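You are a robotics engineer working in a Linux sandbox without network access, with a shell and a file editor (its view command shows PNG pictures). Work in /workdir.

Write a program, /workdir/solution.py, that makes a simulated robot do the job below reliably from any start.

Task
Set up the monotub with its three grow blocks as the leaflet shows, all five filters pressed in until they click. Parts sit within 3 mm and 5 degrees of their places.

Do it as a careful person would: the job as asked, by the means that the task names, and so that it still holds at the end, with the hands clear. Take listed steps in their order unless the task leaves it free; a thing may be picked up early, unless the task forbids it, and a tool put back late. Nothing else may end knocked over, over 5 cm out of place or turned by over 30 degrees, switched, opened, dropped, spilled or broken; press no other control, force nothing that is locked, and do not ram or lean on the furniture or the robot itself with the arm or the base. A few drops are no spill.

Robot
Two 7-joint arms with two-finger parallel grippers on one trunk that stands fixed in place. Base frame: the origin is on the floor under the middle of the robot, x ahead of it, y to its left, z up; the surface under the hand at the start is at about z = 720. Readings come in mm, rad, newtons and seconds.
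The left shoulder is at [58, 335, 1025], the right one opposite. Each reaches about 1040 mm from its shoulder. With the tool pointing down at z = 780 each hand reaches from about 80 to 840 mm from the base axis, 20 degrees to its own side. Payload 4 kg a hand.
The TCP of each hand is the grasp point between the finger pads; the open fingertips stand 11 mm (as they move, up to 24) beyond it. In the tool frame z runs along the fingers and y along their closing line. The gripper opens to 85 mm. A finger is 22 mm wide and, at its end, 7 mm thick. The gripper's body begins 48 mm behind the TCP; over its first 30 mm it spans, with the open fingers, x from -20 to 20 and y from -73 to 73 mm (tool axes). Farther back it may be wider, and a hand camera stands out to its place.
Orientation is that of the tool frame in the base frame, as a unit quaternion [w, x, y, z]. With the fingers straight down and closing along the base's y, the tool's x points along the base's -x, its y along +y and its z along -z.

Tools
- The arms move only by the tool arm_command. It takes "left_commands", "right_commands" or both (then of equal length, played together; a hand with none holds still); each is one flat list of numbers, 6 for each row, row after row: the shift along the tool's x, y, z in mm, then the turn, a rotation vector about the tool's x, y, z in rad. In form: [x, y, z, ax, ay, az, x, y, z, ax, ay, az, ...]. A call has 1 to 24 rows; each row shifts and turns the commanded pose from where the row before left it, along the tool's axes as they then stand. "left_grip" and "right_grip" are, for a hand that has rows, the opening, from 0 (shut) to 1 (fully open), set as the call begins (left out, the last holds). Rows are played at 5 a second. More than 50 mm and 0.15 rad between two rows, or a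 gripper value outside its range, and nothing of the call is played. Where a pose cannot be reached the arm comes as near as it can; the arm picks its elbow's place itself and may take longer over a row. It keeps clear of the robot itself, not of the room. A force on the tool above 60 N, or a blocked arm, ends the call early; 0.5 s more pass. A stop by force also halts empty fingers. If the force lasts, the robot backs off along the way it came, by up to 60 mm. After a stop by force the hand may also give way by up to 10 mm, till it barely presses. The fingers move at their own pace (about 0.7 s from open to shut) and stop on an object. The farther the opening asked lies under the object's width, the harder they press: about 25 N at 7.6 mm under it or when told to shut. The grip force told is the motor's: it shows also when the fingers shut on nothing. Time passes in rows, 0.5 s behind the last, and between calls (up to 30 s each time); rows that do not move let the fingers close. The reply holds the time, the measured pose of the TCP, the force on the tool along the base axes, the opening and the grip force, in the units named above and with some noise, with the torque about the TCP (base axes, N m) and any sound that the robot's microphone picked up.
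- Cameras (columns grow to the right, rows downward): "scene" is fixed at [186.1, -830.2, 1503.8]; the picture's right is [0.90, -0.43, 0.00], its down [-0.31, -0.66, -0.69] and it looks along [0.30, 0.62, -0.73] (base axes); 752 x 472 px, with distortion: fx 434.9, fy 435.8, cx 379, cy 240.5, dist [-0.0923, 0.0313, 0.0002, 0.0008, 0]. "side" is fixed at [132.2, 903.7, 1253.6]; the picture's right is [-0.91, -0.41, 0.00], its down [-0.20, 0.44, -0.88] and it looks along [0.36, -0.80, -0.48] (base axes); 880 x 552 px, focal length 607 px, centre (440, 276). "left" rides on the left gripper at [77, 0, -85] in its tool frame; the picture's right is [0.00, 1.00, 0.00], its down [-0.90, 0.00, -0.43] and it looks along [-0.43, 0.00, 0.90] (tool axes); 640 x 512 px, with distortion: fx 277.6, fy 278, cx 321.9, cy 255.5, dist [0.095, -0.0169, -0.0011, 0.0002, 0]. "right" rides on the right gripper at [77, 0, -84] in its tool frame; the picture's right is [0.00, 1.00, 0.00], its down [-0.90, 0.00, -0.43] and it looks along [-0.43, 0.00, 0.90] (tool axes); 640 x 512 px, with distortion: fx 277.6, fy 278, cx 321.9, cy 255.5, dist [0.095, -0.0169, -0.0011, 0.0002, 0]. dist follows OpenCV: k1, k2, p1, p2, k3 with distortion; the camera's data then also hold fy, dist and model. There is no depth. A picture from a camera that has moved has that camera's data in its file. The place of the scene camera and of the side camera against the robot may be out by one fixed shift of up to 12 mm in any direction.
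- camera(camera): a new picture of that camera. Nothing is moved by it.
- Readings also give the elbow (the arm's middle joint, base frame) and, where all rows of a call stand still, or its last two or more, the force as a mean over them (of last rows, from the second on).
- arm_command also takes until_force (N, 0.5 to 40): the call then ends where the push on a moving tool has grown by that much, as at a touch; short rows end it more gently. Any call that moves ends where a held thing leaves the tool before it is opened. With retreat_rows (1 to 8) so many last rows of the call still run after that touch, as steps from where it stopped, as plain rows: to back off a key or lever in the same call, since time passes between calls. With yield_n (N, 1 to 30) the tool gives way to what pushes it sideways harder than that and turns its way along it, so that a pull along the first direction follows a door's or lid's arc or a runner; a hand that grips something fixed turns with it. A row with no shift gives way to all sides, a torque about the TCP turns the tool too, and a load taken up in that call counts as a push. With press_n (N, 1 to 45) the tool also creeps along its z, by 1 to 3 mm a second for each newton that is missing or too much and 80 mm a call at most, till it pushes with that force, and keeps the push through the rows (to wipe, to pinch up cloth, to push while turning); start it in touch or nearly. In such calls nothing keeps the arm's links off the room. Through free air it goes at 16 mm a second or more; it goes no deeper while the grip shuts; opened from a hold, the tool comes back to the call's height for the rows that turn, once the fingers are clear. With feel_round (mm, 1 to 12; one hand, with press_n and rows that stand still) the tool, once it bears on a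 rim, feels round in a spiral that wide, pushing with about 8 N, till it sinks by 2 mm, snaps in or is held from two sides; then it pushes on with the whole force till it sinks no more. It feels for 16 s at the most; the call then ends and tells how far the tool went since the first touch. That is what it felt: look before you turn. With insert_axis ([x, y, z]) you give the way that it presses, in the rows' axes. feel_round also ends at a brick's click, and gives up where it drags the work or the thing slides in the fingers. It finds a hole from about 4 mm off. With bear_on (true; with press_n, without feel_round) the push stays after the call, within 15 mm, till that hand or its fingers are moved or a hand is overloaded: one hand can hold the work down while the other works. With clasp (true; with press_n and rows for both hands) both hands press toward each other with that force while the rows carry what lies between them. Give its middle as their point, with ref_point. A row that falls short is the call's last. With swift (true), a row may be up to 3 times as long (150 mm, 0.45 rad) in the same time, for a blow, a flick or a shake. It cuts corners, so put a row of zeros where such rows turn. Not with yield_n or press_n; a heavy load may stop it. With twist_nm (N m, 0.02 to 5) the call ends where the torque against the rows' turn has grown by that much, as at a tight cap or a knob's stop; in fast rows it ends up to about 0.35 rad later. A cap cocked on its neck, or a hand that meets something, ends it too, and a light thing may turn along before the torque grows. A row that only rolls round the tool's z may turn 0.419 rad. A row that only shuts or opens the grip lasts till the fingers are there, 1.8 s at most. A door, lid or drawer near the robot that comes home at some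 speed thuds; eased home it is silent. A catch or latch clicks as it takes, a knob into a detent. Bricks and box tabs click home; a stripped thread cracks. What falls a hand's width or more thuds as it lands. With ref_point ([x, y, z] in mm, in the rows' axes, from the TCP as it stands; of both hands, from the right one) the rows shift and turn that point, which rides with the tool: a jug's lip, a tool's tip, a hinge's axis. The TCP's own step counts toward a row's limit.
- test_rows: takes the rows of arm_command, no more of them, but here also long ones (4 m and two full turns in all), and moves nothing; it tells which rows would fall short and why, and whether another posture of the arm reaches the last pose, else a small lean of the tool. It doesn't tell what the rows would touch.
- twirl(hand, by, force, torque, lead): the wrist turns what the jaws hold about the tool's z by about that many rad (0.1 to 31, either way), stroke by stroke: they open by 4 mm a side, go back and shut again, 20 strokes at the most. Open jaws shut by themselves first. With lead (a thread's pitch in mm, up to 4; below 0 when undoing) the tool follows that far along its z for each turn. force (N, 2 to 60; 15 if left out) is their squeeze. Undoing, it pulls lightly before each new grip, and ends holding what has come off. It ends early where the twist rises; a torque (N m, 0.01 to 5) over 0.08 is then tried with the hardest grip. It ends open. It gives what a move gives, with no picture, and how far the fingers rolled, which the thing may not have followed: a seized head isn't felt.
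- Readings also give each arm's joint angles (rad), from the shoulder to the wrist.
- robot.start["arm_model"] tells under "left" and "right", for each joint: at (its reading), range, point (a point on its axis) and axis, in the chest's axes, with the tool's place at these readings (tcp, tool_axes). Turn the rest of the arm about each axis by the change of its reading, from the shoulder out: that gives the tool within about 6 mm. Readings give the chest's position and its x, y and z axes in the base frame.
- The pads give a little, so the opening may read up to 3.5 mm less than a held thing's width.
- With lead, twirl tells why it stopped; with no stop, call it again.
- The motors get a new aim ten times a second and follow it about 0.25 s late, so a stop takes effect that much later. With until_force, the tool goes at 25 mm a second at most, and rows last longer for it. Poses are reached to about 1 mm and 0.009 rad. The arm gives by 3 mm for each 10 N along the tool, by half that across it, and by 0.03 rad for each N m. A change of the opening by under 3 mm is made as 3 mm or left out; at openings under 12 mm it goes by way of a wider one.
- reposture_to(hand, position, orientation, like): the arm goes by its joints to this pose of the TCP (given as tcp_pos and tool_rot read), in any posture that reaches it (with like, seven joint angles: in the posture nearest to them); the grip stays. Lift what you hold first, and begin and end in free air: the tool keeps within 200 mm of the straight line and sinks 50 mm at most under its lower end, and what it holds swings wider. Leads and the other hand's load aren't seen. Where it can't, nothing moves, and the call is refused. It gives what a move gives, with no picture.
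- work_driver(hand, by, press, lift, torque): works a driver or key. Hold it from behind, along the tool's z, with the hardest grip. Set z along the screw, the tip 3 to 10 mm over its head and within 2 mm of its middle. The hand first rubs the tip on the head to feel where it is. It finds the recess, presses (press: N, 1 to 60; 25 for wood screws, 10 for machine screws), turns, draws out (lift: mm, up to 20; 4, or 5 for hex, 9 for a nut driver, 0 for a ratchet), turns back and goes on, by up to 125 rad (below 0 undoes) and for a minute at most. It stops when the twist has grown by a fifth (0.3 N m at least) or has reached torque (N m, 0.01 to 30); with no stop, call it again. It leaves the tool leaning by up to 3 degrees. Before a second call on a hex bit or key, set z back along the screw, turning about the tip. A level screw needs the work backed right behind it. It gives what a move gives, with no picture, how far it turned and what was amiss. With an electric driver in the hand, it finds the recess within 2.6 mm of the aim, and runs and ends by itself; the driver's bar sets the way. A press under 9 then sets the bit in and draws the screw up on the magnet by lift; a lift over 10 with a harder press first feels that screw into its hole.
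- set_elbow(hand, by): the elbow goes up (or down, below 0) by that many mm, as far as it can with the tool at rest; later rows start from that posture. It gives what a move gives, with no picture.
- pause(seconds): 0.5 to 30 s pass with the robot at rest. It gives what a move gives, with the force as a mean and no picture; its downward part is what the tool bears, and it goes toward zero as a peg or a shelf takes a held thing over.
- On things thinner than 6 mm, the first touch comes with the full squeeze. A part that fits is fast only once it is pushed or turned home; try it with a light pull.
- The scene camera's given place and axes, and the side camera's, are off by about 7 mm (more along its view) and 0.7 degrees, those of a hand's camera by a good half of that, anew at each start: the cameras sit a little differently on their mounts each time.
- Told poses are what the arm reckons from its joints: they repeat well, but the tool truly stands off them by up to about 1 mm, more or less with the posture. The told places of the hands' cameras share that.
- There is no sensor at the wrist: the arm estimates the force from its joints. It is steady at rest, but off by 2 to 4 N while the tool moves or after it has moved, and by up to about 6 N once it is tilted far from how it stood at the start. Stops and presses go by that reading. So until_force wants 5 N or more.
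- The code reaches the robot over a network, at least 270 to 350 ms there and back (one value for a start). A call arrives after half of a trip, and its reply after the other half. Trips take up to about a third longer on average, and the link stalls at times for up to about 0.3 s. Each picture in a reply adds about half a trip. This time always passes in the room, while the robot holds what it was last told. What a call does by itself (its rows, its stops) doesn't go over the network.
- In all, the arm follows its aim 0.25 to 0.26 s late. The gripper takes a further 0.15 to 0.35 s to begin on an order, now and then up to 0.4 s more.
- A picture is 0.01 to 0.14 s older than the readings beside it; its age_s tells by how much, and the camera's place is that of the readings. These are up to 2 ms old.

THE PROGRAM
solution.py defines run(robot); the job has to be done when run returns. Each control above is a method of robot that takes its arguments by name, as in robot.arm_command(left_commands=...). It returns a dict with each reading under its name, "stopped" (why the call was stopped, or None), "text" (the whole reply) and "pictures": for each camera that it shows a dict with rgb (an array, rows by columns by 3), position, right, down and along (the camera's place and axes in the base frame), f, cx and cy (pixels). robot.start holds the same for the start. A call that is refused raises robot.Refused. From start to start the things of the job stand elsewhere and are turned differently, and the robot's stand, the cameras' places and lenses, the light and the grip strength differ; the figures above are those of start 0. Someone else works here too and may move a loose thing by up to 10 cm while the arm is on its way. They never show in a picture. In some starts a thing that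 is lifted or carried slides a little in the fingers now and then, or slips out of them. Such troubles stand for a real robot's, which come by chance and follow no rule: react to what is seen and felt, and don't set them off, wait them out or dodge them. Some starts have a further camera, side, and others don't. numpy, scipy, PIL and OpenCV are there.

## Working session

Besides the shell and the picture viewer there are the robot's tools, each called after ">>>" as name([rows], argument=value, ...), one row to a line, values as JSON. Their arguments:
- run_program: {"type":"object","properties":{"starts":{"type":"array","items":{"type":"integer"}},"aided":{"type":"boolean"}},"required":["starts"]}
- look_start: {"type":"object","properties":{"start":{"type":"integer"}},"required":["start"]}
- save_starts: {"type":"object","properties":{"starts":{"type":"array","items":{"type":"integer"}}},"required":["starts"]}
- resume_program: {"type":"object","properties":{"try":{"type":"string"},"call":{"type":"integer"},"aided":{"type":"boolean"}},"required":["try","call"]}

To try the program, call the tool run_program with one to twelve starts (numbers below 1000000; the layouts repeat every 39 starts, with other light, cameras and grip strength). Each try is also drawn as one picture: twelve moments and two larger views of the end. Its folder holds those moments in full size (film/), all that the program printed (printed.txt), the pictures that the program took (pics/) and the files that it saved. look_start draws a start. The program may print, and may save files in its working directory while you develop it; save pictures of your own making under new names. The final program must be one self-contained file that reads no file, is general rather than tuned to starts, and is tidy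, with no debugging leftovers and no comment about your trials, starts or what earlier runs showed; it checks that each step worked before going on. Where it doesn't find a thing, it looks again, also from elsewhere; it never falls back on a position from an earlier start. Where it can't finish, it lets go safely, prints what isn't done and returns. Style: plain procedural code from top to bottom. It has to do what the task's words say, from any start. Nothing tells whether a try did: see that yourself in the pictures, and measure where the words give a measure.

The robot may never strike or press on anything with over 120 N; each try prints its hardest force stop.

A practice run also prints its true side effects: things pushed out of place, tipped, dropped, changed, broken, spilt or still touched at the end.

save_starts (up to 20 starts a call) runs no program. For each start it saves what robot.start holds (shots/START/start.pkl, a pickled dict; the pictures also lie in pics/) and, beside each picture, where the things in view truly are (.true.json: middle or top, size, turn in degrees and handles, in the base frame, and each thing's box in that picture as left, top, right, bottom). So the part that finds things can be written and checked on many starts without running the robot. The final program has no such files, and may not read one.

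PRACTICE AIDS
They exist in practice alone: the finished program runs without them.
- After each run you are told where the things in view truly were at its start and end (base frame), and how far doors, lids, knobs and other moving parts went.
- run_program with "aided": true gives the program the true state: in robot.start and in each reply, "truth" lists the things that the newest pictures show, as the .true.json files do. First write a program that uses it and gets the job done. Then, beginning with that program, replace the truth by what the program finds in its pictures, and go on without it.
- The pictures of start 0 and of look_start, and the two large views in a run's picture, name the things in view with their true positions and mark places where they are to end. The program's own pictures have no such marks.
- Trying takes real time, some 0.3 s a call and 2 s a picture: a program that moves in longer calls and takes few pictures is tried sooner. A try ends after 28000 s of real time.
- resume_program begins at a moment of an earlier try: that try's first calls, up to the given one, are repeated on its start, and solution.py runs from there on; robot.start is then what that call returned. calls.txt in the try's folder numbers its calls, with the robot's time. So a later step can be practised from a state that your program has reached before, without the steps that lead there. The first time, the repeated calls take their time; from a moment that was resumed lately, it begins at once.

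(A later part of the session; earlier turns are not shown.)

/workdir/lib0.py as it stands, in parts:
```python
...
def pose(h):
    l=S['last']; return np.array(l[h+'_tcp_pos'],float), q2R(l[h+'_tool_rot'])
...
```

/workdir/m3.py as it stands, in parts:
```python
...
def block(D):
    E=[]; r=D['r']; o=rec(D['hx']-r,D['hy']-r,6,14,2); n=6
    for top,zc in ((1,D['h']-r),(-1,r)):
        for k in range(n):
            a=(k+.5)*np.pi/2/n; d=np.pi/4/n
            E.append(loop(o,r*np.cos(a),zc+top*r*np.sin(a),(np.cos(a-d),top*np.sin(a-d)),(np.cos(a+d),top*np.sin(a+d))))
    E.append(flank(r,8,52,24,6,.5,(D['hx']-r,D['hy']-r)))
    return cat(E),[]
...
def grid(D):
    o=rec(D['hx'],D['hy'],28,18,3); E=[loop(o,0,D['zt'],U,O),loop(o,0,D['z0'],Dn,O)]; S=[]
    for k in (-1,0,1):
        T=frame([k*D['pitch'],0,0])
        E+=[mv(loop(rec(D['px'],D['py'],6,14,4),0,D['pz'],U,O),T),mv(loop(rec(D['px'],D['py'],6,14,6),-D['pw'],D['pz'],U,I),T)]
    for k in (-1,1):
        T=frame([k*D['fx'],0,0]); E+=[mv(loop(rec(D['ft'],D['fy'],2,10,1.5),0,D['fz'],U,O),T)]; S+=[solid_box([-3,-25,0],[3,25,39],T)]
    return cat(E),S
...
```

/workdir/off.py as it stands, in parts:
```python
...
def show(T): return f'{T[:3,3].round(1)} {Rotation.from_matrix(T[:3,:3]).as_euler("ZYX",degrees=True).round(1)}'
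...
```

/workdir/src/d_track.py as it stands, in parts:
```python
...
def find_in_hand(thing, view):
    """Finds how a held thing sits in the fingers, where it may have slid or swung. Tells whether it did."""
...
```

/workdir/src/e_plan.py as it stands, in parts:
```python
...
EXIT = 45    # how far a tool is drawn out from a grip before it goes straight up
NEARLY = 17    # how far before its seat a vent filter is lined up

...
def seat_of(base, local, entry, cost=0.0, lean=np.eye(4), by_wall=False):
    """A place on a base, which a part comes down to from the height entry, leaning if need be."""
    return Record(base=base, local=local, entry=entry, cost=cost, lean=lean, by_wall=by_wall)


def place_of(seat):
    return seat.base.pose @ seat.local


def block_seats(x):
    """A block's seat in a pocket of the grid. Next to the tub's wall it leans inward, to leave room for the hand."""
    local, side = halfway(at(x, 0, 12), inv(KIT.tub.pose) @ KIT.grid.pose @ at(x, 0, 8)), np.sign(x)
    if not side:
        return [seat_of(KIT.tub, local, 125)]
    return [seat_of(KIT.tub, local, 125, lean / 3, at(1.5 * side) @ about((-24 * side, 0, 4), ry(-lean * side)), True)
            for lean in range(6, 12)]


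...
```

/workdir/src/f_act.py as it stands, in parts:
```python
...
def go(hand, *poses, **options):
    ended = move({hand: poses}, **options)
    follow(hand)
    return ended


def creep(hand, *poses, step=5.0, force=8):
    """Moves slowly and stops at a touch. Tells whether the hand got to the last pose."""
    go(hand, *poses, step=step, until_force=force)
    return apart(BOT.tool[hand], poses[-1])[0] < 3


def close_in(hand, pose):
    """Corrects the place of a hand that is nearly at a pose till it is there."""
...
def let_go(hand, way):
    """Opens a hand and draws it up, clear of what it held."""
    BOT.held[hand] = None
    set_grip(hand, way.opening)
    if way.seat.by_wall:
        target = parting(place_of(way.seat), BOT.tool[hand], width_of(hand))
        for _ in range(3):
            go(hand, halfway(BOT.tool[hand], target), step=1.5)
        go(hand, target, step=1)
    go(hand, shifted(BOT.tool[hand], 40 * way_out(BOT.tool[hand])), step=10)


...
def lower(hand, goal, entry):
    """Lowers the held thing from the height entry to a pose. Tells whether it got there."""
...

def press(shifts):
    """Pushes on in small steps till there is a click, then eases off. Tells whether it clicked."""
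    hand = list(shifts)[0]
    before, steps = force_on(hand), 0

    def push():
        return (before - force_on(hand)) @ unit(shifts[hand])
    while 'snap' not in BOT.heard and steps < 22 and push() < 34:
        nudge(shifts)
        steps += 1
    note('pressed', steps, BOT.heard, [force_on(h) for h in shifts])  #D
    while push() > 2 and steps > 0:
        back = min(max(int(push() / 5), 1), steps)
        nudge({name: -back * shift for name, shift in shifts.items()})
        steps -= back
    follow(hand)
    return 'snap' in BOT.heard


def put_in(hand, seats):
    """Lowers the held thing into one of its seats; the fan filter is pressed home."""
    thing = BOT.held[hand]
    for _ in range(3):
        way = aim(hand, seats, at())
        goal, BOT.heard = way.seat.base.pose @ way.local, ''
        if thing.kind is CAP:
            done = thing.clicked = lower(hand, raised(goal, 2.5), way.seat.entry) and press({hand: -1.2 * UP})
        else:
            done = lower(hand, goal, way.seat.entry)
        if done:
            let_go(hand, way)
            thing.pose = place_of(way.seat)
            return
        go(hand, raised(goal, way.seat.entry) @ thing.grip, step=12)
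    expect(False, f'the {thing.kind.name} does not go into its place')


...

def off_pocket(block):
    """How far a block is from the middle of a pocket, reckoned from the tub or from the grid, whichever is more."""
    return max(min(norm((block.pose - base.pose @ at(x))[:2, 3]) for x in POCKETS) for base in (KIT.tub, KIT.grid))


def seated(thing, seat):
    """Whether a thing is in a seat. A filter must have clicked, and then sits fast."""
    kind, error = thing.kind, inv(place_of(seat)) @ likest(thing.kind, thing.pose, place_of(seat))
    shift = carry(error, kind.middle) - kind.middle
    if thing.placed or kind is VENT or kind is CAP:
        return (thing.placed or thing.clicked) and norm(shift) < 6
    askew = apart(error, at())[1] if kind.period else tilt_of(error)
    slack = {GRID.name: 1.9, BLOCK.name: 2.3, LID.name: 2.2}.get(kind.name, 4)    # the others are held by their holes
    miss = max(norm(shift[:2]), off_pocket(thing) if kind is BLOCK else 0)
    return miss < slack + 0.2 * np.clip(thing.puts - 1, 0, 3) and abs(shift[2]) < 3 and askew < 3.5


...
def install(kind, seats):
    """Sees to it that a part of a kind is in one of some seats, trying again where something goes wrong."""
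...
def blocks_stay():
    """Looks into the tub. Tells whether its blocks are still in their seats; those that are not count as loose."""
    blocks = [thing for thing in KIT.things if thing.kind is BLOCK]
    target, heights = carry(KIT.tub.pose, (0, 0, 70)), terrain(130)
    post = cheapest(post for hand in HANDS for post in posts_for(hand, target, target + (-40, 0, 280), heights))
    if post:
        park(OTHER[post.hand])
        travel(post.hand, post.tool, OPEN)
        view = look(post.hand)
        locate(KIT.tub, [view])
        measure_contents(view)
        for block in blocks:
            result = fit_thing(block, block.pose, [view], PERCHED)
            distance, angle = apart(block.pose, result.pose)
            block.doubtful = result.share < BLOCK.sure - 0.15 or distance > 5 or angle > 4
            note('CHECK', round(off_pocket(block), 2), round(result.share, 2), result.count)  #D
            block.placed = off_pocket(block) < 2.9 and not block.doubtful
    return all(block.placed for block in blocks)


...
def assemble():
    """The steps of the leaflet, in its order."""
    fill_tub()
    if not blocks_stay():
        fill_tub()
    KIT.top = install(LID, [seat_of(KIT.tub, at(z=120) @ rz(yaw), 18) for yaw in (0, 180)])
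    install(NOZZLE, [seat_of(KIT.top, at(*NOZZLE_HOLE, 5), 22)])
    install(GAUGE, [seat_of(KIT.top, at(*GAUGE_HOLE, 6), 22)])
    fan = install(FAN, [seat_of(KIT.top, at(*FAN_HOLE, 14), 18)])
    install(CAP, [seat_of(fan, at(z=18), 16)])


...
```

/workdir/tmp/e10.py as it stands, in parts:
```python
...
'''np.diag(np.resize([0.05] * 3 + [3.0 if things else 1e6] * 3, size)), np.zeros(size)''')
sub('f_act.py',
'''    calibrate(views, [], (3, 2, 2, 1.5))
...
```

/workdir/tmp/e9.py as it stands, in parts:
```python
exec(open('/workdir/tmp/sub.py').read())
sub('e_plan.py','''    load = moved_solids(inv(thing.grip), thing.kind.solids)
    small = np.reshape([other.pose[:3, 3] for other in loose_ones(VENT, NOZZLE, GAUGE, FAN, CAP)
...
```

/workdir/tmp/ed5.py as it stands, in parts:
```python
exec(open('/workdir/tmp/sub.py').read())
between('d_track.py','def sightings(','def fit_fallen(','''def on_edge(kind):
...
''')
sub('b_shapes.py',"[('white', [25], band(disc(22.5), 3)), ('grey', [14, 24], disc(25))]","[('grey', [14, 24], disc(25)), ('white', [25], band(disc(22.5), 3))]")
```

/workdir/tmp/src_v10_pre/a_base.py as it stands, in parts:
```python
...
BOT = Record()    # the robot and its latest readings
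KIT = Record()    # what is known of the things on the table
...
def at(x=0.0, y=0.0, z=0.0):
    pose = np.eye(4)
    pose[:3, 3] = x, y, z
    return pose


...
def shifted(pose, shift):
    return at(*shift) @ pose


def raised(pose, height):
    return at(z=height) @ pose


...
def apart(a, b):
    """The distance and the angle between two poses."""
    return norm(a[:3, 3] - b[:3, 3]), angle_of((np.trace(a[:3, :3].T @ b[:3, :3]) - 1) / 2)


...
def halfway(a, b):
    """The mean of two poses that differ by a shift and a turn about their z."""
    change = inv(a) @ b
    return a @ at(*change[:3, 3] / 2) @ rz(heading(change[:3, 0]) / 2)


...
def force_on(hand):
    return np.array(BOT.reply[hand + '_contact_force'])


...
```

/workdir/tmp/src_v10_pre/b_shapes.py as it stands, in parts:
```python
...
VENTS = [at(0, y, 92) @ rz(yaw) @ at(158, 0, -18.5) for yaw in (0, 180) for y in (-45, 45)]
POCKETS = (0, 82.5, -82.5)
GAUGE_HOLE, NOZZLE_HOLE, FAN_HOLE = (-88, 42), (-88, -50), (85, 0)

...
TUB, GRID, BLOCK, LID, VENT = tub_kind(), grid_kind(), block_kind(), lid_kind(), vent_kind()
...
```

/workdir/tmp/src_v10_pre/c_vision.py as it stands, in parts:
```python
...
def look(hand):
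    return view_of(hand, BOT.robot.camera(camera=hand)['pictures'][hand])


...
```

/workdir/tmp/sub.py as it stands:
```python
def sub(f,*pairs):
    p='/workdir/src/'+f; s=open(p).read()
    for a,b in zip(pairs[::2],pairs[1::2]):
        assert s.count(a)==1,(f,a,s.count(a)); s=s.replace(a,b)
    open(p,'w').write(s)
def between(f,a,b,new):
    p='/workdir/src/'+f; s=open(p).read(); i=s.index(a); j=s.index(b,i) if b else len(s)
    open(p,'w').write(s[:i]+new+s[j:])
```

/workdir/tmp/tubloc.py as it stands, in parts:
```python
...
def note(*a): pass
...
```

>>> run_program(starts=[262,259,260,267], aided=true)

```text
start 262: the program ran to its end; ended at 594 s after 269 calls; force stops 0; side effects: none; picture: runs/041_start262/film.png
truly, at the start (base frame, mm): monotub middle [563.0, 6.0, 785.0], turned -118.0 degrees; drain grid middle [907.0, 263.0, 740.0], turned -15.0 degrees; grow block middle [504.0, 549.0, 750.0], turned -62.0 degrees; grow block middle [505.0, 406.0, 750.0], turned -90.0 degrees; grow block middle [495.0, 323.0, 750.0], turned 101.0 degrees; monotub lid middle [739.0, -346.0, 740.0], turned -90.0 degrees; humidity gauge middle [566.0, -346.0, 733.0], turned 51.0 degrees; mist nozzle middle [422.0, -289.0, 742.0], turned 53.0 degrees; air fan middle [582.0, -498.0, 732.0], turned -17.0 degrees; vent filter middle [507.0, 227.0, 738.0], turned -2.0 degrees; vent filter middle [577.0, 212.0, 738.0], turned -31.0 degrees; vent filter middle [500.0, -264.0, 738.0], turned -55.0 degrees; vent filter middle [577.0, -258.0, 738.0], turned -50.0 degrees; fan filter middle [472.0, -377.0, 729.0], turned -75.0 degrees
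truly, at the end (base frame, mm): monotub middle [563.0, 6.0, 785.0], turned -118.0 degrees; drain grid middle [566.0, 8.0, 744.0], turned -118.0 degrees; grow block middle [525.0, -66.0, 762.0], turned -118.0 degrees; grow block middle [601.0, 82.0, 762.0], turned -118.0 degrees; grow block middle [565.0, 7.0, 762.0], turned 63.0 degrees; monotub lid middle [739.0, -346.0, 740.0], turned -90.0 degrees; humidity gauge middle [566.0, -346.0, 733.0], turned 51.0 degrees; mist nozzle middle [422.0, -289.0, 742.0], turned 53.0 degrees; air fan middle [582.0, -498.0, 732.0], turned -17.0 degrees; vent filter middle [507.0, 227.0, 738.0], turned -2.0 degrees; vent filter middle [577.0, 212.0, 738.0], turned -31.0 degrees; vent filter middle [500.0, -264.0, 738.0], turned -55.0 degrees; vent filter middle [577.0, -258.0, 738.0], turned -50.0 degrees; fan filter middle [472.0, -377.0, 729.0], turned -75.0 degrees
Looking again, as the grow block slipped out of the fingers.
Not in place: lid, vent filter, vent filter, vent filter, vent filter, mist nozzle, humidity gauge, fan, fan filter.
cpu 106.7 calls 269

start 259: the program ran to its end; ended at 550 s after 245 calls; force stops 0; side effects: none; picture: runs/041_start259/film.png
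truly, at the start (base frame, mm): monotub middle [576.0, -146.0, 785.0], turned 172.0 degrees; drain grid middle [806.0, 169.0, 740.0], turned -11.0 degrees; grow block middle [509.0, 487.0, 750.0], turned -110.0 degrees; grow block middle [479.0, 356.0, 750.0], turned -81.0 degrees; grow block middle [503.0, 236.0, 750.0], turned 94.0 degrees; monotub lid middle [683.0, -450.0, 740.0], turned -90.0 degrees; humidity gauge middle [525.0, -494.0, 733.0], turned 139.0 degrees; mist nozzle middle [396.0, -462.0, 742.0], turned 14.0 degrees; air fan middle [500.0, -593.0, 732.0], turned 84.0 degrees; vent filter middle [428.0, 140.0, 738.0], turned -28.0 degrees; vent filter middle [555.0, 49.0, 738.0], turned 2.0 degrees; vent filter middle [458.0, -328.0, 738.0], turned -30.0 degrees; vent filter middle [531.0, -340.0, 738.0], turned -34.0 degrees; fan filter middle [413.0, -566.0, 729.0], turned 41.0 degrees
truly, at the end (base frame, mm): monotub middle [576.0, -146.0, 785.0], turned 172.0 degrees; drain grid middle [576.0, -146.0, 744.0], turned -8.0 degrees; grow block middle [494.0, -135.0, 762.0], turned 171.0 degrees; grow block middle [660.0, -156.0, 762.0], turned 172.0 degrees; grow block middle [578.0, -146.0, 762.0], turned 172.0 degrees; monotub lid middle [683.0, -450.0, 740.0], turned -90.0 degrees; humidity gauge middle [525.0, -494.0, 733.0], turned 139.0 degrees; mist nozzle middle [396.0, -462.0, 742.0], turned 14.0 degrees; air fan middle [500.0, -593.0, 732.0], turned 84.0 degrees; vent filter middle [428.0, 140.0, 738.0], turned -28.0 degrees; vent filter middle [555.0, 49.0, 738.0], turned 2.0 degrees; vent filter middle [458.0, -328.0, 738.0], turned -30.0 degrees; vent filter middle [531.0, -340.0, 738.0], turned -34.0 degrees; fan filter middle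 [413.0, -566.0, 729.0], turned 41.0 degrees
Looking again, as the grow block slipped out of the fingers.
Not in place: lid, vent filter, vent filter, vent filter, vent filter, mist nozzle, humidity gauge, fan, fan filter.
cpu 103.6 calls 245

start 260: the program ran to its end; ended at 425 s after 211 calls; force stops 0; side effects: none; picture: runs/041_start260/film.png
truly, at the start (base frame, mm): monotub middle [465.0, 35.0, 785.0], turned -96.0 degrees; drain grid middle [755.0, 260.0, 740.0], turned -11.0 degrees; grow block middle [525.0, 567.0, 750.0], turned 29.0 degrees; grow block middle [386.0, 447.0, 750.0], turned -98.0 degrees; grow block middle [410.0, 354.0, 750.0], turned -90.0 degrees; monotub lid middle [632.0, -361.0, 740.0], turned -91.0 degrees; humidity gauge middle [651.0, -27.0, 733.0], turned 11.0 degrees; mist nozzle middle [480.0, -474.0, 742.0], turned 162.0 degrees; air fan middle [362.0, -502.0, 732.0], turned -42.0 degrees; vent filter middle [376.0, 254.0, 738.0], turned -10.0 degrees; vent filter middle [478.0, 264.0, 738.0], turned -31.0 degrees; vent filter middle [362.0, -293.0, 738.0], turned -27.0 degrees; vent filter middle [437.0, -234.0, 738.0], turned -16.0 degrees; fan filter middle [538.0, -588.0, 729.0], turned 157.0 degrees
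truly, at the end (base frame, mm): monotub middle [465.0, 35.0, 785.0], turned -96.0 degrees; drain grid middle [465.0, 35.0, 744.0], turned -96.0 degrees; grow block middle [456.0, -47.0, 762.0], turned 84.0 degrees; grow block middle [474.0, 117.0, 762.0], turned -96.0 degrees; grow block middle [465.0, 35.0, 762.0], turned -96.0 degrees; monotub lid middle [632.0, -361.0, 740.0], turned -91.0 degrees; humidity gauge middle [651.0, -27.0, 733.0], turned 11.0 degrees; mist nozzle middle [480.0, -474.0, 742.0], turned 162.0 degrees; air fan middle [362.0, -502.0, 732.0], turned -42.0 degrees; vent filter middle [376.0, 254.0, 738.0], turned -10.0 degrees; vent filter middle [478.0, 264.0, 738.0], turned -31.0 degrees; vent filter middle [362.0, -293.0, 738.0], turned -27.0 degrees; vent filter middle [437.0, -234.0, 738.0], turned -16.0 degrees; fan filter middle [538.0, -588.0, 729.0], turned 157.0 degrees
Not in place: lid, vent filter, vent filter, vent filter, vent filter, mist nozzle, humidity gauge, fan, fan filter.
cpu 73.4 calls 211

start 267: the program ran to its end; ended at 418 s after 198 calls; force stops 0; side effects: none; picture: runs/041_start267/film.png
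truly, at the start (base frame, mm): monotub middle [531.0, -81.0, 785.0], turned -62.0 degrees; drain grid middle [828.0, 247.0, 740.0], turned -83.0 degrees; grow block middle [491.0, 429.0, 750.0], turned 67.0 degrees; grow block middle [505.0, 311.0, 750.0], turned -91.0 degrees; grow block middle [509.0, 223.0, 750.0], turned -93.0 degrees; monotub lid middle [683.0, -450.0, 740.0], turned -90.0 degrees; humidity gauge middle [789.0, -152.0, 733.0], turned 174.0 degrees; mist nozzle middle [577.0, -653.0, 742.0], turned -146.0 degrees; air fan middle [427.0, -614.0, 732.0], turned -100.0 degrees; vent filter middle [392.0, 180.0, 738.0], turned -17.0 degrees; vent filter middle [632.0, 152.0, 738.0], turned -15.0 degrees; vent filter middle [396.0, -298.0, 738.0], turned -32.0 degrees; vent filter middle [513.0, -356.0, 738.0], turned -17.0 degrees; fan filter middle [465.0, -424.0, 729.0], turned -22.0 degrees
truly, at the end (base frame, mm): monotub middle [531.0, -81.0, 785.0], turned -62.0 degrees; drain grid middle [530.0, -80.0, 744.0], turned -62.0 degrees; grow block middle [490.0, -9.0, 762.0], turned 118.0 degrees; grow block middle [569.0, -153.0, 762.0], turned -62.0 degrees; grow block middle [532.0, -79.0, 762.0], turned -62.0 degrees; monotub lid middle [683.0, -450.0, 740.0], turned -90.0 degrees; humidity gauge middle [789.0, -152.0, 733.0], turned 174.0 degrees; mist nozzle middle [577.0, -653.0, 742.0], turned -146.0 degrees; air fan middle [427.0, -614.0, 732.0], turned -100.0 degrees; vent filter middle [392.0, 180.0, 738.0], turned -17.0 degrees; vent filter middle [632.0, 152.0, 738.0], turned -15.0 degrees; vent filter middle [396.0, -298.0, 738.0], turned -32.0 degrees; vent filter middle [513.0, -356.0, 738.0], turned -17.0 degrees; fan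 filter middle [465.0, -424.0, 729.0], turned -22.0 degrees
Not in place: lid, vent filter, vent filter, vent filter, vent filter, mist nozzle, humidity gauge, fan, fan filter.
cpu 76.5 calls 198
```

```bash
cd /workdir && grep "CHECK\|CONTENT\|LEVEL\|lowered\|OFFSET\|SETBACK\| take \|width\|SORTED\|stopped\|EXAM" runs/041_start262/log.txt | cut -c1-125; for s in 259 260 267; do echo $s; grep "CHECK\|LEVEL\|SETBACK\| take \|SORTED\|stopped\|EXAM" runs/041_start$s/log.txt | cut -c1-105;  grep CONTENT runs/041_start$s/log.txt | tail -4; done
```

```text
14 t24 take drain grid left [255.   9.  16.] 27.1 30
22 t74 width 9.5
35 t105 lowered (0.1 -0.4 0.8 | -0.0 -0.2 0.3) [ 0.4  0.4 -2. ]
39 t111 LEVEL drain grid (0.7 -1.5 -0.0 | -0.0 -0.0 0.5) 0.83 331
39 t111 take grow block left [191.   5.  -0.] 11.5 70
47 t130 width 54.9
52 t143 OFFSET
62 t162 lowered (-0.3 0.6 0.3 | 0.1 0.2 0.1) [ 1.  -0.8 -0.6]
66 t168 CONTENT drain grid (1.0 -1.8 4.0 | -0.0 -0.0 0.4)
66 t168 LEVEL grow block (0.2 -2.9 0.0 | 0.0 -0.0 0.2) 0.86 54
66 t168 take grow block left [152.   0.   0.] 0.3 70
73 t181 width 55.2
84 t202 lowered (-0.3 -0.4 0.6 | 0.1 0.3 0.0) [ 0.6 -0.7 -1. ]
88 t207 CONTENT drain grid (0.9 -1.7 4.0 | -0.0 -0.0 0.4)
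88 t207 LEVEL grow block (0.1 -0.7 0.0 | -0.0 0.0 -0.2) 0.93 66
88 t207 take grow block left [180.  -0.   0.] 17.2 70
100 t233 width 54.9
105 t245 OFFSET
116 t265 lowered (-0.2 0.2 0.7 | -0.0 -0.0 -0.2) [ 0.7 -0.9 -0.3]
124 t277 CONTENT drain grid (0.8 -1.4 4.0 | -0.0 -0.0 0.5)
124 t277 CONTENT grow block (0.4 -1.4 12.0 | -0.0 -0.0 0.2)
124 t277 LEVEL grow block (-0.0 2.2 0.0 | -0.0 -0.0 0.6) 0.94 66
124 t277 take grow block left [208.  -0.   0.] 26.5 70
131 t292 width 54.9
132 t294 stopped stopped in row 7 (left hand): the held thing left the tool; the commanded pose is now the  {'left': ('(504.3
132 t294 SETBACK the grow block slipped out of the fingers
159 t362 EXAMINED grow block (497.2 545.0 720.0 | 0.0 0.0 -62.0) 0.96
159 t362 take grow block left [208.  -0.   0.] 26.4 70
166 t381 width 54.9
171 t394 OFFSET
177 t408 lowered (-0.3 -0.8 0.8 | -0.3 -0.1 -0.1) [-0.3  0.9 -1.6]
185 t419 CONTENT drain grid (1.1 -1.3 4.0 | -0.0 -0.0 0.5)
185 t419 CONTENT grow block (82.6 1.7 12.0 | -0.0 -0.0 0.4)
185 t419 CONTENT grow block (0.5 -1.3 12.0 | -0.0 -0.0 0.2)
185 t419 LEVEL grow block (-0.3 -4.1 -0.0 | -0.0 0.0 0.0) 0.94 66
185 t419 take grow block right [-208.    0.   12.] 26.0 61
197 t450 stopped stopped in row 9 (right hand): the force on the tool changed by as much as was asked; the  {'right': ('(533.
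199 t453 take grow block right [-208.    0.    8.] 26.2 61
211 t477 width 57.7
225 t504 lowered (0.7 0.3 0.4 | 0.1 -0.2 0.1) [ 0.5 -0.1 -3.3]
233 t515 CONTENT drain grid (2.8 -1.6 4.0 | -0.0 -0.0 0.5)
233 t515 CONTENT grow block (84.3 1.6 12.0 | -0.0 0.0 0.3)
233 t515 CONTENT grow block (4.0 -1.4 12.0 | -0.0 -0.0 0.2)
233 t515 LEVEL grow block (0.7 -0.3 0.0 | -0.0 0.0 0.1) 0.94 66
236 t527 CONTENT drain grid (2.8 -1.7 4.0 | -0.0 -0.0 0.5)
236 t527 CONTENT grow block (-81.5 -1.0 12.0 | -0.0 -0.0 0.5)
236 t527 CONTENT grow block (84.7 1.8 12.0 | -0.0 -0.0 0.7)
236 t527 CONTENT grow block (3.9 -1.2 12.0 | -0.0 -0.0 0.2)
236 t527 CHECK 2.29 0.94 66
236 t527 CHECK 2.85 0.93 66
236 t527 CHECK 4.11 0.93 54
236 t527 take grow block left [152.   0.  -4.] 3.1 70
243 t543 width 56.0
259 t574 lowered (0.1 -0.2 0.6 | 0.0 -0.3 -0.2) [ 0.  0. -3.]
263 t580 CONTENT drain grid (2.5 -1.5 4.0 | -0.0 -0.0 0.5)
263 t580 CONTENT grow block (-81.3 -1.4 12.0 | -0.0 -0.0 0.4)
263 t580 CONTENT grow block (84.9 1.4 12.0 | -0.0 -0.0 0.8)
263 t580 LEVEL grow block (-0.3 -0.3 0.0 | -0.0 -0.0 0.5) 0.94 66
259
14 t24 take drain grid left [79.  9. -4.] 16.5 30
44 t118 LEVEL drain grid (-1.2 -0.6 -0.0 | -0.0 0.0 0.1) 0.83 318
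44 t118 take grow block left [184.  15.  -0.] 15.7 70
49 t131 take grow block right [-176.    5.    0.] 16.1 70
73 t184 LEVEL grow block (-0.8 -2.6 0.0 | 0.0 -0.0 -0.3) 0.94 66
73 t184 take grow block right [-98.   0.   0.] 0.3 70
97 t230 LEVEL grow block (0.4 -0.1 0.0 | 0.0 -0.0 -0.1) 0.91 66
97 t230 take grow block left [189.  15.  -0.] 26.8 70
132 t299 LEVEL grow block (0.6 1.5 0.0 | 0.0 0.0 -0.1) 0.94 66
132 t299 take grow block left [160.  10.   0.] 28.4 70
147 t333 stopped stopped in row 20 (left hand): the held thing left the tool; the commanded pose is now t
147 t333 SETBACK the grow block slipped out of the fingers
173 t401 EXAMINED grow block (620.1 156.4 720.0 | 0.0 0.0 29.2) 0.94
173 t401 take grow block left [119.  10.   0.] 18.3 70
208 t471 LEVEL grow block (-0.7 -3.2 0.0 | 0.0 0.0 0.6) 0.93 54
208 t471 take grow block right [-97.  20. -12.] 33.6 70
237 t532 LEVEL grow block (0.3 0.1 0.0 | -0.0 -0.0 -1.0) 0.94 66
239 t538 CHECK 1.91 0.94 66
239 t538 CHECK 2.31 0.91 66
239 t538 CHECK 1.16 0.94 66
239 t538 CONTENT drain grid (0.5 -0.5 4.0 | 0.0 -0.0 0.1)
239 t538 CONTENT grow block (1.9 -0.2 12.0 | 0.0 0.0 0.2)
239 t538 CONTENT grow block (84.2 1.6 12.0 | 0.0 0.0 0.0)
239 t538 CONTENT grow block (-83.1 -0.4 12.0 | -0.0 -0.0 -1.0)
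260
14 t22 take drain grid left [259.   9.   0.] 12.6 30
43 t109 LEVEL drain grid (0.4 0.5 -0.0 | -0.0 -0.0 -0.1) 0.87 327
43 t109 take grow block left [180.  -0.   0.] 11.0 70
67 t158 LEVEL grow block (-0.3 -4.0 -0.0 | -0.0 -0.0 0.4) 0.94 66
67 t158 take grow block left [174.   0.  -0.] 0.4 70
88 t196 LEVEL grow block (0.1 -1.2 -0.0 | -0.0 -0.0 0.0) 0.94 66
88 t196 take grow block left [172.  -0.  -0.] 17.2 70
114 t246 LEVEL grow block (-0.2 2.8 0.0 | -0.0 -0.0 0.1) 0.94 66
114 t246 take grow block left [174.   0. -12.] 29.2 61
143 t295 LEVEL grow block (0.0 0.1 0.0 | -0.0 -0.0 -0.0) 0.94 66
143 t295 take grow block left [119.   0.   0.] 26.8 70
172 t348 LEVEL grow block (0.6 -2.7 -0.0 | 0.0 -0.0 0.3) 0.93 66
172 t348 take grow block right [-186.    0.    8.] 29.3 61
202 t402 LEVEL grow block (0.0 -0.6 0.0 | -0.0 -0.0 -0.0) 0.91 66
205 t413 CHECK 0.62 0.94 66
205 t413 CHECK 0.33 0.93 54
205 t413 CHECK 0.59 0.94 63
205 t413 CONTENT drain grid (-0.2 -0.6 4.0 | -0.0 -0.0 0.2)
205 t413 CONTENT grow block (82.9 -0.2 12.0 | -0.0 -0.0 0.1)
205 t413 CONTENT grow block (-0.2 -0.2 12.0 | -0.0 -0.0 0.2)
205 t413 CONTENT grow block (-82.8 -0.5 12.0 | -0.0 -0.0 0.3)
267
14 t23 take drain grid left [187.  15.  -0.] 16.4 30
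39 t108 LEVEL drain grid (-0.9 0.5 -0.0 | 0.0 0.0 0.3) 0.88 319
39 t108 take grow block left [177.  -0.  -0.] 11.2 70
47 t125 take grow block left [184.  10.   4.] 10.2 70
73 t175 LEVEL grow block (0.3 -2.9 0.0 | -0.0 -0.0 -0.3) 0.93 54
73 t175 take grow block right [-152.    0.    0.] 0.3 70
99 t228 LEVEL grow block (-0.6 0.8 0.0 | 0.0 0.0 0.3) 0.94 66
99 t228 take grow block left [179.  -0.  -0.] 22.3 70
126 t281 LEVEL grow block (-0.3 3.3 -0.0 | 0.0 -0.0 -0.3) 0.94 66
126 t281 take grow block right [-152.    0.   12.] 26.2 61
158 t340 LEVEL grow block (-0.8 0.7 0.0 | 0.0 0.0 -0.4) 0.94 66
158 t340 take grow block left [157.  -0.  -0.] 20.6 70
189 t396 LEVEL grow block (0.6 -1.8 0.0 | 0.0 0.0 0.0) 0.93 66
192 t406 CHECK 0.8 0.88 66
192 t406 CHECK 2.29 0.94 66
192 t406 CHECK 1.73 0.93 54
192 t406 CONTENT drain grid (-0.8 -0.2 4.0 | 0.0 -0.0 0.0)
192 t406 CONTENT grow block (82.5 -0.2 12.0 | 0.0 0.0 1.0)
192 t406 CONTENT grow block (-82.6 -2.3 12.0 | 0.0 0.0 0.1)
192 t406 CONTENT grow block (-1.1 1.4 12.0 | 0.0 -0.0 0.3)
```

```bash
cd /workdir && python3 - <<'EOF'
import re,glob,numpy as np
rows=[]
for d in sorted(glob.glob('runs/02[0-9]_*')+glob.glob('runs/03[0-38]_*')+glob.glob('runs/040_*')):
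    try: L=open(d+'/log.txt').read().split('\n')
    except: continue
    G=[[float(x) for x in re.findall(r'-?\d+\.\d',l.split('(')[1])][:2] for l in L if 'CONTENT drain' in l or 'LEVEL drain' in l]
    if len(G)<4 or not any('CONTENT' in l for l in L): continue
    G=np.array(G); slips=[l for l in L if 'SETBACK the grow block slipped' in l]
    ex=[l.split('(')[1].split('|')[0] for l in L if 'EXAMINED grow' in l and float(l.split('(')[1].split()[2])>726]
    rows.append((np.linalg.norm(G[-1]-G[1]).round(1),np.linalg.norm(G[-1]).round(1),np.linalg.norm(G[1]).round(1),len(slips),d[5:]))
rows.sort(reverse=True); print(len(rows)); [print(*r) for r in rows[:8]]
rows.sort(key=lambda r:-r[1]); print(); [print(*r) for r in rows[:6]]
EOF
```

```text
85
2.3 1.5 1.5 5 033_start241
2.2 1.4 1.2 3 028_start211
2.0 0.9 1.4 3 027_start105
1.9 0.9 1.3 0 032_start232
1.7 0.8 1.4 0 028_start202
1.6 1.9 1.3 0 032_start239
1.4 0.5 1.0 1 038_start258
1.3 1.3 0.9 0 029_start215

1.2 2.5 1.7 0 033_start243
1.0 2.0 1.5 0 029_start212
1.6 1.9 1.3 0 032_start239
0.4 1.9 1.6 0 031_start219
0.4 1.9 1.5 0 040_start262
0.8 1.8 1.3 0 027_start87
```

```bash
cd /workdir && python3 - <<'EOF'
exec(open('/workdir/tmp/sub.py').read())
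sub('e_plan.py','''def block_seats(x):
    """A block's seat in a pocket of the grid. Next to the tub's wall it leans inward, to leave room for the hand."""
    local, side = halfway(at(x, 0, 12), inv(KIT.tub.pose) @ KIT.grid.pose @ at(x, 0, 8)), np.sign(x)
    if not side:
        return [seat_of(KIT.tub, local, 125)]
''','''def grid_offset():
    """The shift of the grid from the middle of the tub."""
    return (KIT.grid.pose - KIT.tub.pose)[:3, 3] * (1, 1, 0)


def off_pocket(block):
    """How far a block is from its pocket, reckoned from the tub or from the grid, whichever is more.

    For the middle block, with which the grid can be shoved back, the offset of the grid counts as well.
    """
    x = min(POCKETS, key=lambda x: apart(block.pose, KIT.tub.pose @ at(x))[0])
    shifts = [(block.pose - base.pose @ at(x))[:2, 3] for base in (KIT.tub, KIT.grid)]
    return max(*norm(shifts, axis=1), 0 if x else norm(grid_offset()))


def block_seats(x):
    """A block's seat in a pocket of the grid. Next to the tub's wall it leans inward, to leave room for the hand."""
    local, side = halfway(at(x, 0, 12), inv(KIT.tub.pose) @ KIT.grid.pose @ at(x, 0, 8)), np.sign(x)
    if not side:
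        return [seat_of(KIT.tub, at(z=12) if norm(grid_offset()) > ASTRAY else local, 125)]
''')
sub('e_plan.py','''NEARLY = 17 ''','''ASTRAY = 2.2    # how far the grid may be from the middle of the tub before it is shoved back
NEARLY = 17 ''')
between('f_act.py','def off_pocket(','def seated(','')
sub('f_act.py','''def press(shifts):''','''def shove_grid(hand, goal):
    """Shoves the grid back to the middle of the tub, with the block that is held at a goal in its middle pocket."""
    thing, offset, axes = BOT.held[hand], grid_offset(), KIT.tub.pose[:3, :2]
    middle = raised(goal, 2.5) @ thing.grip
    aside = shifted(middle, -POCKET_PLAY * axes @ np.clip(offset @ axes, -1, 1))
    if creep(hand, middle, aside, step=1, force=15):
        close_in(hand, aside)
    note('SHOVED', offset.round(1), show(inv(aside) @ BOT.tool[hand]), force_on(hand))  #D
    go(hand, middle, step=2)
    for other in KIT.things:
        if other is KIT.grid or (other.kind is BLOCK and off_pocket(other) < 8):
            other.pose = shifted(other.pose, -offset)
    find_in_hand(thing, look(hand))


def press(shifts):''')
sub('f_act.py','''            done = lower(hand, goal, way.seat.entry)
        if done:
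''','''            done = lower(hand, goal, way.seat.entry)
        if done and thing.kind is BLOCK and not way.seat.by_wall and norm(grid_offset()) > ASTRAY:
            shove_grid(hand, goal)
            done = lower(hand, goal, 4)
        if done:
''')
sub('f_act.py','BLOCK.name: 2.3, LID','BLOCK.name: 2.5, LID')
sub('f_act.py','slack + 0.2 * np.clip(thing.puts - 1, 0, 3)','slack + 0.15 * np.clip(thing.puts - 1, 0, 3)')
sub('f_act.py','off_pocket(block) < 2.9 and','off_pocket(block) < 2.6 and')
sub('f_act.py','''    if not blocks_stay():
        fill_tub()
''','''    for _ in range(3):
        if blocks_stay():
            break
        fill_tub()
''')
sub('b_shapes.py','''POCKETS = (0, 82.5, -82.5)
''','''POCKETS, POCKET_PLAY = (0, 82.5, -82.5), 4.8
''')
EOF
cat > tmp/exp_off.py <<'EOF'


_aim, _seated, _offset, _ON = aim, seated, grid_offset, []
def aim(hand, seats, offset):
    way = _aim(hand, seats, offset)
    if BOT.held[hand].kind is GRID:
        k = int(KIT.tub.pose[0, 3] / 25) % 3
        way.local = at(*[(2.4, -2.4), (0, 3.1), (-3.1, 0)][k]) @ way.local
        note('OFFSET', k)
    return way
def seated(thing, seat):
    if thing.kind is GRID: return apart(thing.pose, place_of(seat))[0] < 6
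    return _seated(thing, seat)
def grid_offset():
    return _offset() * bool(_ON)
def fill_tub():
    install(GRID, [seat_of(KIT.tub, at(z=4), 135)])
    for x in POCKETS:
        install(BLOCK, block_seats(x))
def assemble():
    fill_tub()
    _ON.append(1)
    for _ in range(3):
        if blocks_stay():
            break
        fill_tub()
EOF
./build.sh tmp/exp_off.py
```

```text
2127 solution.py
```

>>> run_program(starts=[262,259,260,267,268], aided=true)

```text
start 262: the program ran to its end; ended at 397 s after 174 calls; force stops 0; side effects: none; picture: runs/042_start262/film.png
truly, at the start (base frame, mm): monotub middle [563.0, 6.0, 785.0], turned -118.0 degrees; drain grid middle [907.0, 263.0, 740.0], turned -15.0 degrees; grow block middle [504.0, 549.0, 750.0], turned -62.0 degrees; grow block middle [505.0, 406.0, 750.0], turned -90.0 degrees; grow block middle [495.0, 323.0, 750.0], turned 101.0 degrees; monotub lid middle [739.0, -346.0, 740.0], turned -90.0 degrees; humidity gauge middle [566.0, -346.0, 733.0], turned 51.0 degrees; mist nozzle middle [422.0, -289.0, 742.0], turned 53.0 degrees; air fan middle [582.0, -498.0, 732.0], turned -17.0 degrees; vent filter middle [507.0, 227.0, 738.0], turned -2.0 degrees; vent filter middle [577.0, 212.0, 738.0], turned -31.0 degrees; vent filter middle [500.0, -264.0, 738.0], turned -55.0 degrees; vent filter middle [577.0, -258.0, 738.0], turned -50.0 degrees; fan filter middle [472.0, -377.0, 729.0], turned -75.0 degrees
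truly, at the end (base frame, mm): monotub middle [563.0, 6.0, 785.0], turned -118.0 degrees; drain grid middle [562.0, 8.0, 744.0], turned -118.0 degrees; grow block middle [524.0, -65.0, 762.0], turned -118.0 degrees; grow block middle [601.0, 81.0, 762.0], turned -118.0 degrees; grow block middle [562.0, 8.0, 762.0], turned 62.0 degrees; monotub lid middle [739.0, -346.0, 740.0], turned -90.0 degrees; humidity gauge middle [566.0, -346.0, 733.0], turned 51.0 degrees; mist nozzle middle [422.0, -289.0, 742.0], turned 53.0 degrees; air fan middle [582.0, -498.0, 732.0], turned -17.0 degrees; vent filter middle [507.0, 227.0, 738.0], turned -2.0 degrees; vent filter middle [577.0, 212.0, 738.0], turned -31.0 degrees; vent filter middle [500.0, -264.0, 738.0], turned -55.0 degrees; vent filter middle [577.0, -258.0, 738.0], turned -50.0 degrees; fan filter middle [472.0, -377.0, 729.0], turned -75.0 degrees
Looking again, as the grow block slipped out of the fingers.
Not in place: lid, vent filter, vent filter, vent filter, vent filter, mist nozzle, humidity gauge, fan, fan filter.
cpu 83.1 calls 174

start 259: the program ran to its end; ended at 489 s after 228 calls; force stops 0; side effects: none; picture: runs/042_start259/film.png
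truly, at the start (base frame, mm): monotub middle [576.0, -146.0, 785.0], turned 172.0 degrees; drain grid middle [806.0, 169.0, 740.0], turned -11.0 degrees; grow block middle [509.0, 487.0, 750.0], turned -110.0 degrees; grow block middle [479.0, 356.0, 750.0], turned -81.0 degrees; grow block middle [503.0, 236.0, 750.0], turned 94.0 degrees; monotub lid middle [683.0, -450.0, 740.0], turned -90.0 degrees; humidity gauge middle [525.0, -494.0, 733.0], turned 139.0 degrees; mist nozzle middle [396.0, -462.0, 742.0], turned 14.0 degrees; air fan middle [500.0, -593.0, 732.0], turned 84.0 degrees; vent filter middle [428.0, 140.0, 738.0], turned -28.0 degrees; vent filter middle [555.0, 49.0, 738.0], turned 2.0 degrees; vent filter middle [458.0, -328.0, 738.0], turned -30.0 degrees; vent filter middle [531.0, -340.0, 738.0], turned -34.0 degrees; fan filter middle [413.0, -566.0, 729.0], turned 41.0 degrees
truly, at the end (base frame, mm): monotub middle [576.0, -146.0, 785.0], turned 172.0 degrees; drain grid middle [577.0, -146.0, 744.0], turned -8.0 degrees; grow block middle [495.0, -135.0, 762.0], turned 172.0 degrees; grow block middle [659.0, -157.0, 762.0], turned 172.0 degrees; grow block middle [576.0, -145.0, 762.0], turned -8.0 degrees; monotub lid middle [683.0, -450.0, 740.0], turned -90.0 degrees; humidity gauge middle [525.0, -494.0, 733.0], turned 139.0 degrees; mist nozzle middle [396.0, -462.0, 742.0], turned 14.0 degrees; air fan middle [500.0, -593.0, 732.0], turned 84.0 degrees; vent filter middle [428.0, 140.0, 738.0], turned -28.0 degrees; vent filter middle [555.0, 49.0, 738.0], turned 2.0 degrees; vent filter middle [458.0, -328.0, 738.0], turned -30.0 degrees; vent filter middle [531.0, -340.0, 738.0], turned -34.0 degrees; fan filter middle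 [413.0, -566.0, 729.0], turned 41.0 degrees
Not in place: lid, vent filter, vent filter, vent filter, vent filter, mist nozzle, humidity gauge, fan, fan filter.
cpu 83.9 calls 228

start 260: the program ran to its end; ended at 626 s after 330 calls; force stops 0; side effects: none; picture: runs/042_start260/film.png
truly, at the start (base frame, mm): monotub middle [465.0, 35.0, 785.0], turned -96.0 degrees; drain grid middle [755.0, 260.0, 740.0], turned -11.0 degrees; grow block middle [525.0, 567.0, 750.0], turned 29.0 degrees; grow block middle [386.0, 447.0, 750.0], turned -98.0 degrees; grow block middle [410.0, 354.0, 750.0], turned -90.0 degrees; monotub lid middle [632.0, -361.0, 740.0], turned -91.0 degrees; humidity gauge middle [651.0, -27.0, 733.0], turned 11.0 degrees; mist nozzle middle [480.0, -474.0, 742.0], turned 162.0 degrees; air fan middle [362.0, -502.0, 732.0], turned -42.0 degrees; vent filter middle [376.0, 254.0, 738.0], turned -10.0 degrees; vent filter middle [478.0, 264.0, 738.0], turned -31.0 degrees; vent filter middle [362.0, -293.0, 738.0], turned -27.0 degrees; vent filter middle [437.0, -234.0, 738.0], turned -16.0 degrees; fan filter middle [538.0, -588.0, 729.0], turned 157.0 degrees
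truly, at the end (base frame, mm): monotub middle [465.0, 35.0, 785.0], turned -96.0 degrees; drain grid middle [467.0, 36.0, 744.0], turned -96.0 degrees; grow block middle [456.0, -47.0, 762.0], turned 84.0 degrees; grow block middle [473.0, 118.0, 762.0], turned -96.0 degrees; grow block middle [466.0, 35.0, 762.0], turned -96.0 degrees; monotub lid middle [632.0, -361.0, 740.0], turned -91.0 degrees; humidity gauge middle [651.0, -27.0, 733.0], turned 11.0 degrees; mist nozzle middle [480.0, -474.0, 742.0], turned 162.0 degrees; air fan middle [362.0, -502.0, 732.0], turned -42.0 degrees; vent filter middle [376.0, 254.0, 738.0], turned -10.0 degrees; vent filter middle [478.0, 264.0, 738.0], turned -31.0 degrees; vent filter middle [362.0, -293.0, 738.0], turned -27.0 degrees; vent filter middle [437.0, -234.0, 738.0], turned -16.0 degrees; fan filter middle [538.0, -588.0, 729.0], turned 157.0 degrees
Not in place: lid, vent filter, vent filter, vent filter, vent filter, mist nozzle, humidity gauge, fan, fan filter.
cpu 91.4 calls 330

start 267: the program ran to its end; ended at 336 s after 159 calls; force stops 0; side effects: none; picture: runs/042_start267/film.png
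truly, at the start (base frame, mm): monotub middle [531.0, -81.0, 785.0], turned -62.0 degrees; drain grid middle [828.0, 247.0, 740.0], turned -83.0 degrees; grow block middle [491.0, 429.0, 750.0], turned 67.0 degrees; grow block middle [505.0, 311.0, 750.0], turned -91.0 degrees; grow block middle [509.0, 223.0, 750.0], turned -93.0 degrees; monotub lid middle [683.0, -450.0, 740.0], turned -90.0 degrees; humidity gauge middle [789.0, -152.0, 733.0], turned 174.0 degrees; mist nozzle middle [577.0, -653.0, 742.0], turned -146.0 degrees; air fan middle [427.0, -614.0, 732.0], turned -100.0 degrees; vent filter middle [392.0, 180.0, 738.0], turned -17.0 degrees; vent filter middle [632.0, 152.0, 738.0], turned -15.0 degrees; vent filter middle [396.0, -298.0, 738.0], turned -32.0 degrees; vent filter middle [513.0, -356.0, 738.0], turned -17.0 degrees; fan filter middle [465.0, -424.0, 729.0], turned -22.0 degrees
truly, at the end (base frame, mm): monotub middle [531.0, -81.0, 785.0], turned -62.0 degrees; drain grid middle [530.0, -83.0, 744.0], turned -62.0 degrees; grow block middle [492.0, -9.0, 762.0], turned 118.0 degrees; grow block middle [570.0, -155.0, 762.0], turned -62.0 degrees; grow block middle [530.0, -82.0, 762.0], turned -62.0 degrees; monotub lid middle [683.0, -450.0, 740.0], turned -90.0 degrees; humidity gauge middle [789.0, -152.0, 733.0], turned 174.0 degrees; mist nozzle middle [577.0, -653.0, 742.0], turned -146.0 degrees; air fan middle [427.0, -614.0, 732.0], turned -100.0 degrees; vent filter middle [392.0, 180.0, 738.0], turned -17.0 degrees; vent filter middle [632.0, 152.0, 738.0], turned -15.0 degrees; vent filter middle [396.0, -298.0, 738.0], turned -32.0 degrees; vent filter middle [513.0, -356.0, 738.0], turned -17.0 degrees; fan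 filter middle [465.0, -424.0, 729.0], turned -22.0 degrees
Not in place: lid, vent filter, vent filter, vent filter, vent filter, mist nozzle, humidity gauge, fan, fan filter.
cpu 71.3 calls 159

start 268: the program ran to its end; ended at 298 s after 132 calls; force stops 0; side effects: none; picture: runs/042_start268/film.png
truly, at the start (base frame, mm): monotub middle [500.0, 0.0, 785.0], turned -90.0 degrees; drain grid middle [828.0, 145.0, 740.0], turned -11.0 degrees; grow block middle [527.0, 568.0, 750.0], turned -70.0 degrees; grow block middle [462.0, 404.0, 750.0], turned 95.0 degrees; grow block middle [681.0, 430.0, 750.0], turned 125.0 degrees; monotub lid middle [676.0, -360.0, 740.0], turned -90.0 degrees; humidity gauge middle [678.0, -122.0, 733.0], turned -173.0 degrees; mist nozzle middle [482.0, -338.0, 742.0], turned -109.0 degrees; air fan middle [509.0, -600.0, 732.0], turned -128.0 degrees; vent filter middle [426.0, 244.0, 738.0], turned -18.0 degrees; vent filter middle [631.0, 250.0, 738.0], turned -32.0 degrees; vent filter middle [411.0, -226.0, 738.0], turned -41.0 degrees; vent filter middle [508.0, -271.0, 738.0], turned -39.0 degrees; fan filter middle [404.0, -344.0, 729.0], turned 135.0 degrees; leaflet middle [905.0, -285.0, 853.0], turned -91.0 degrees
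truly, at the end (base frame, mm): monotub middle [500.0, 0.0, 785.0], turned -90.0 degrees; drain grid middle [500.0, 2.0, 744.0], turned 90.0 degrees; grow block middle [501.0, 83.0, 762.0], turned -90.0 degrees; grow block middle [501.0, 0.0, 762.0], turned 90.0 degrees; grow block middle [501.0, -81.0, 762.0], turned 90.0 degrees; monotub lid middle [676.0, -360.0, 740.0], turned -90.0 degrees; humidity gauge middle [678.0, -122.0, 733.0], turned -173.0 degrees; mist nozzle middle [482.0, -338.0, 742.0], turned -109.0 degrees; air fan middle [509.0, -600.0, 732.0], turned -128.0 degrees; vent filter middle [426.0, 244.0, 738.0], turned -18.0 degrees; vent filter middle [631.0, 250.0, 738.0], turned -32.0 degrees; vent filter middle [411.0, -226.0, 738.0], turned -41.0 degrees; vent filter middle [508.0, -271.0, 738.0], turned -39.0 degrees; fan filter middle [404.0, -344.0, 729.0], turned 135.0 degrees
Not in place: lid, vent filter, vent filter, vent filter, vent filter, mist nozzle, humidity gauge, fan, fan filter.
cpu 63.6 calls 132
```

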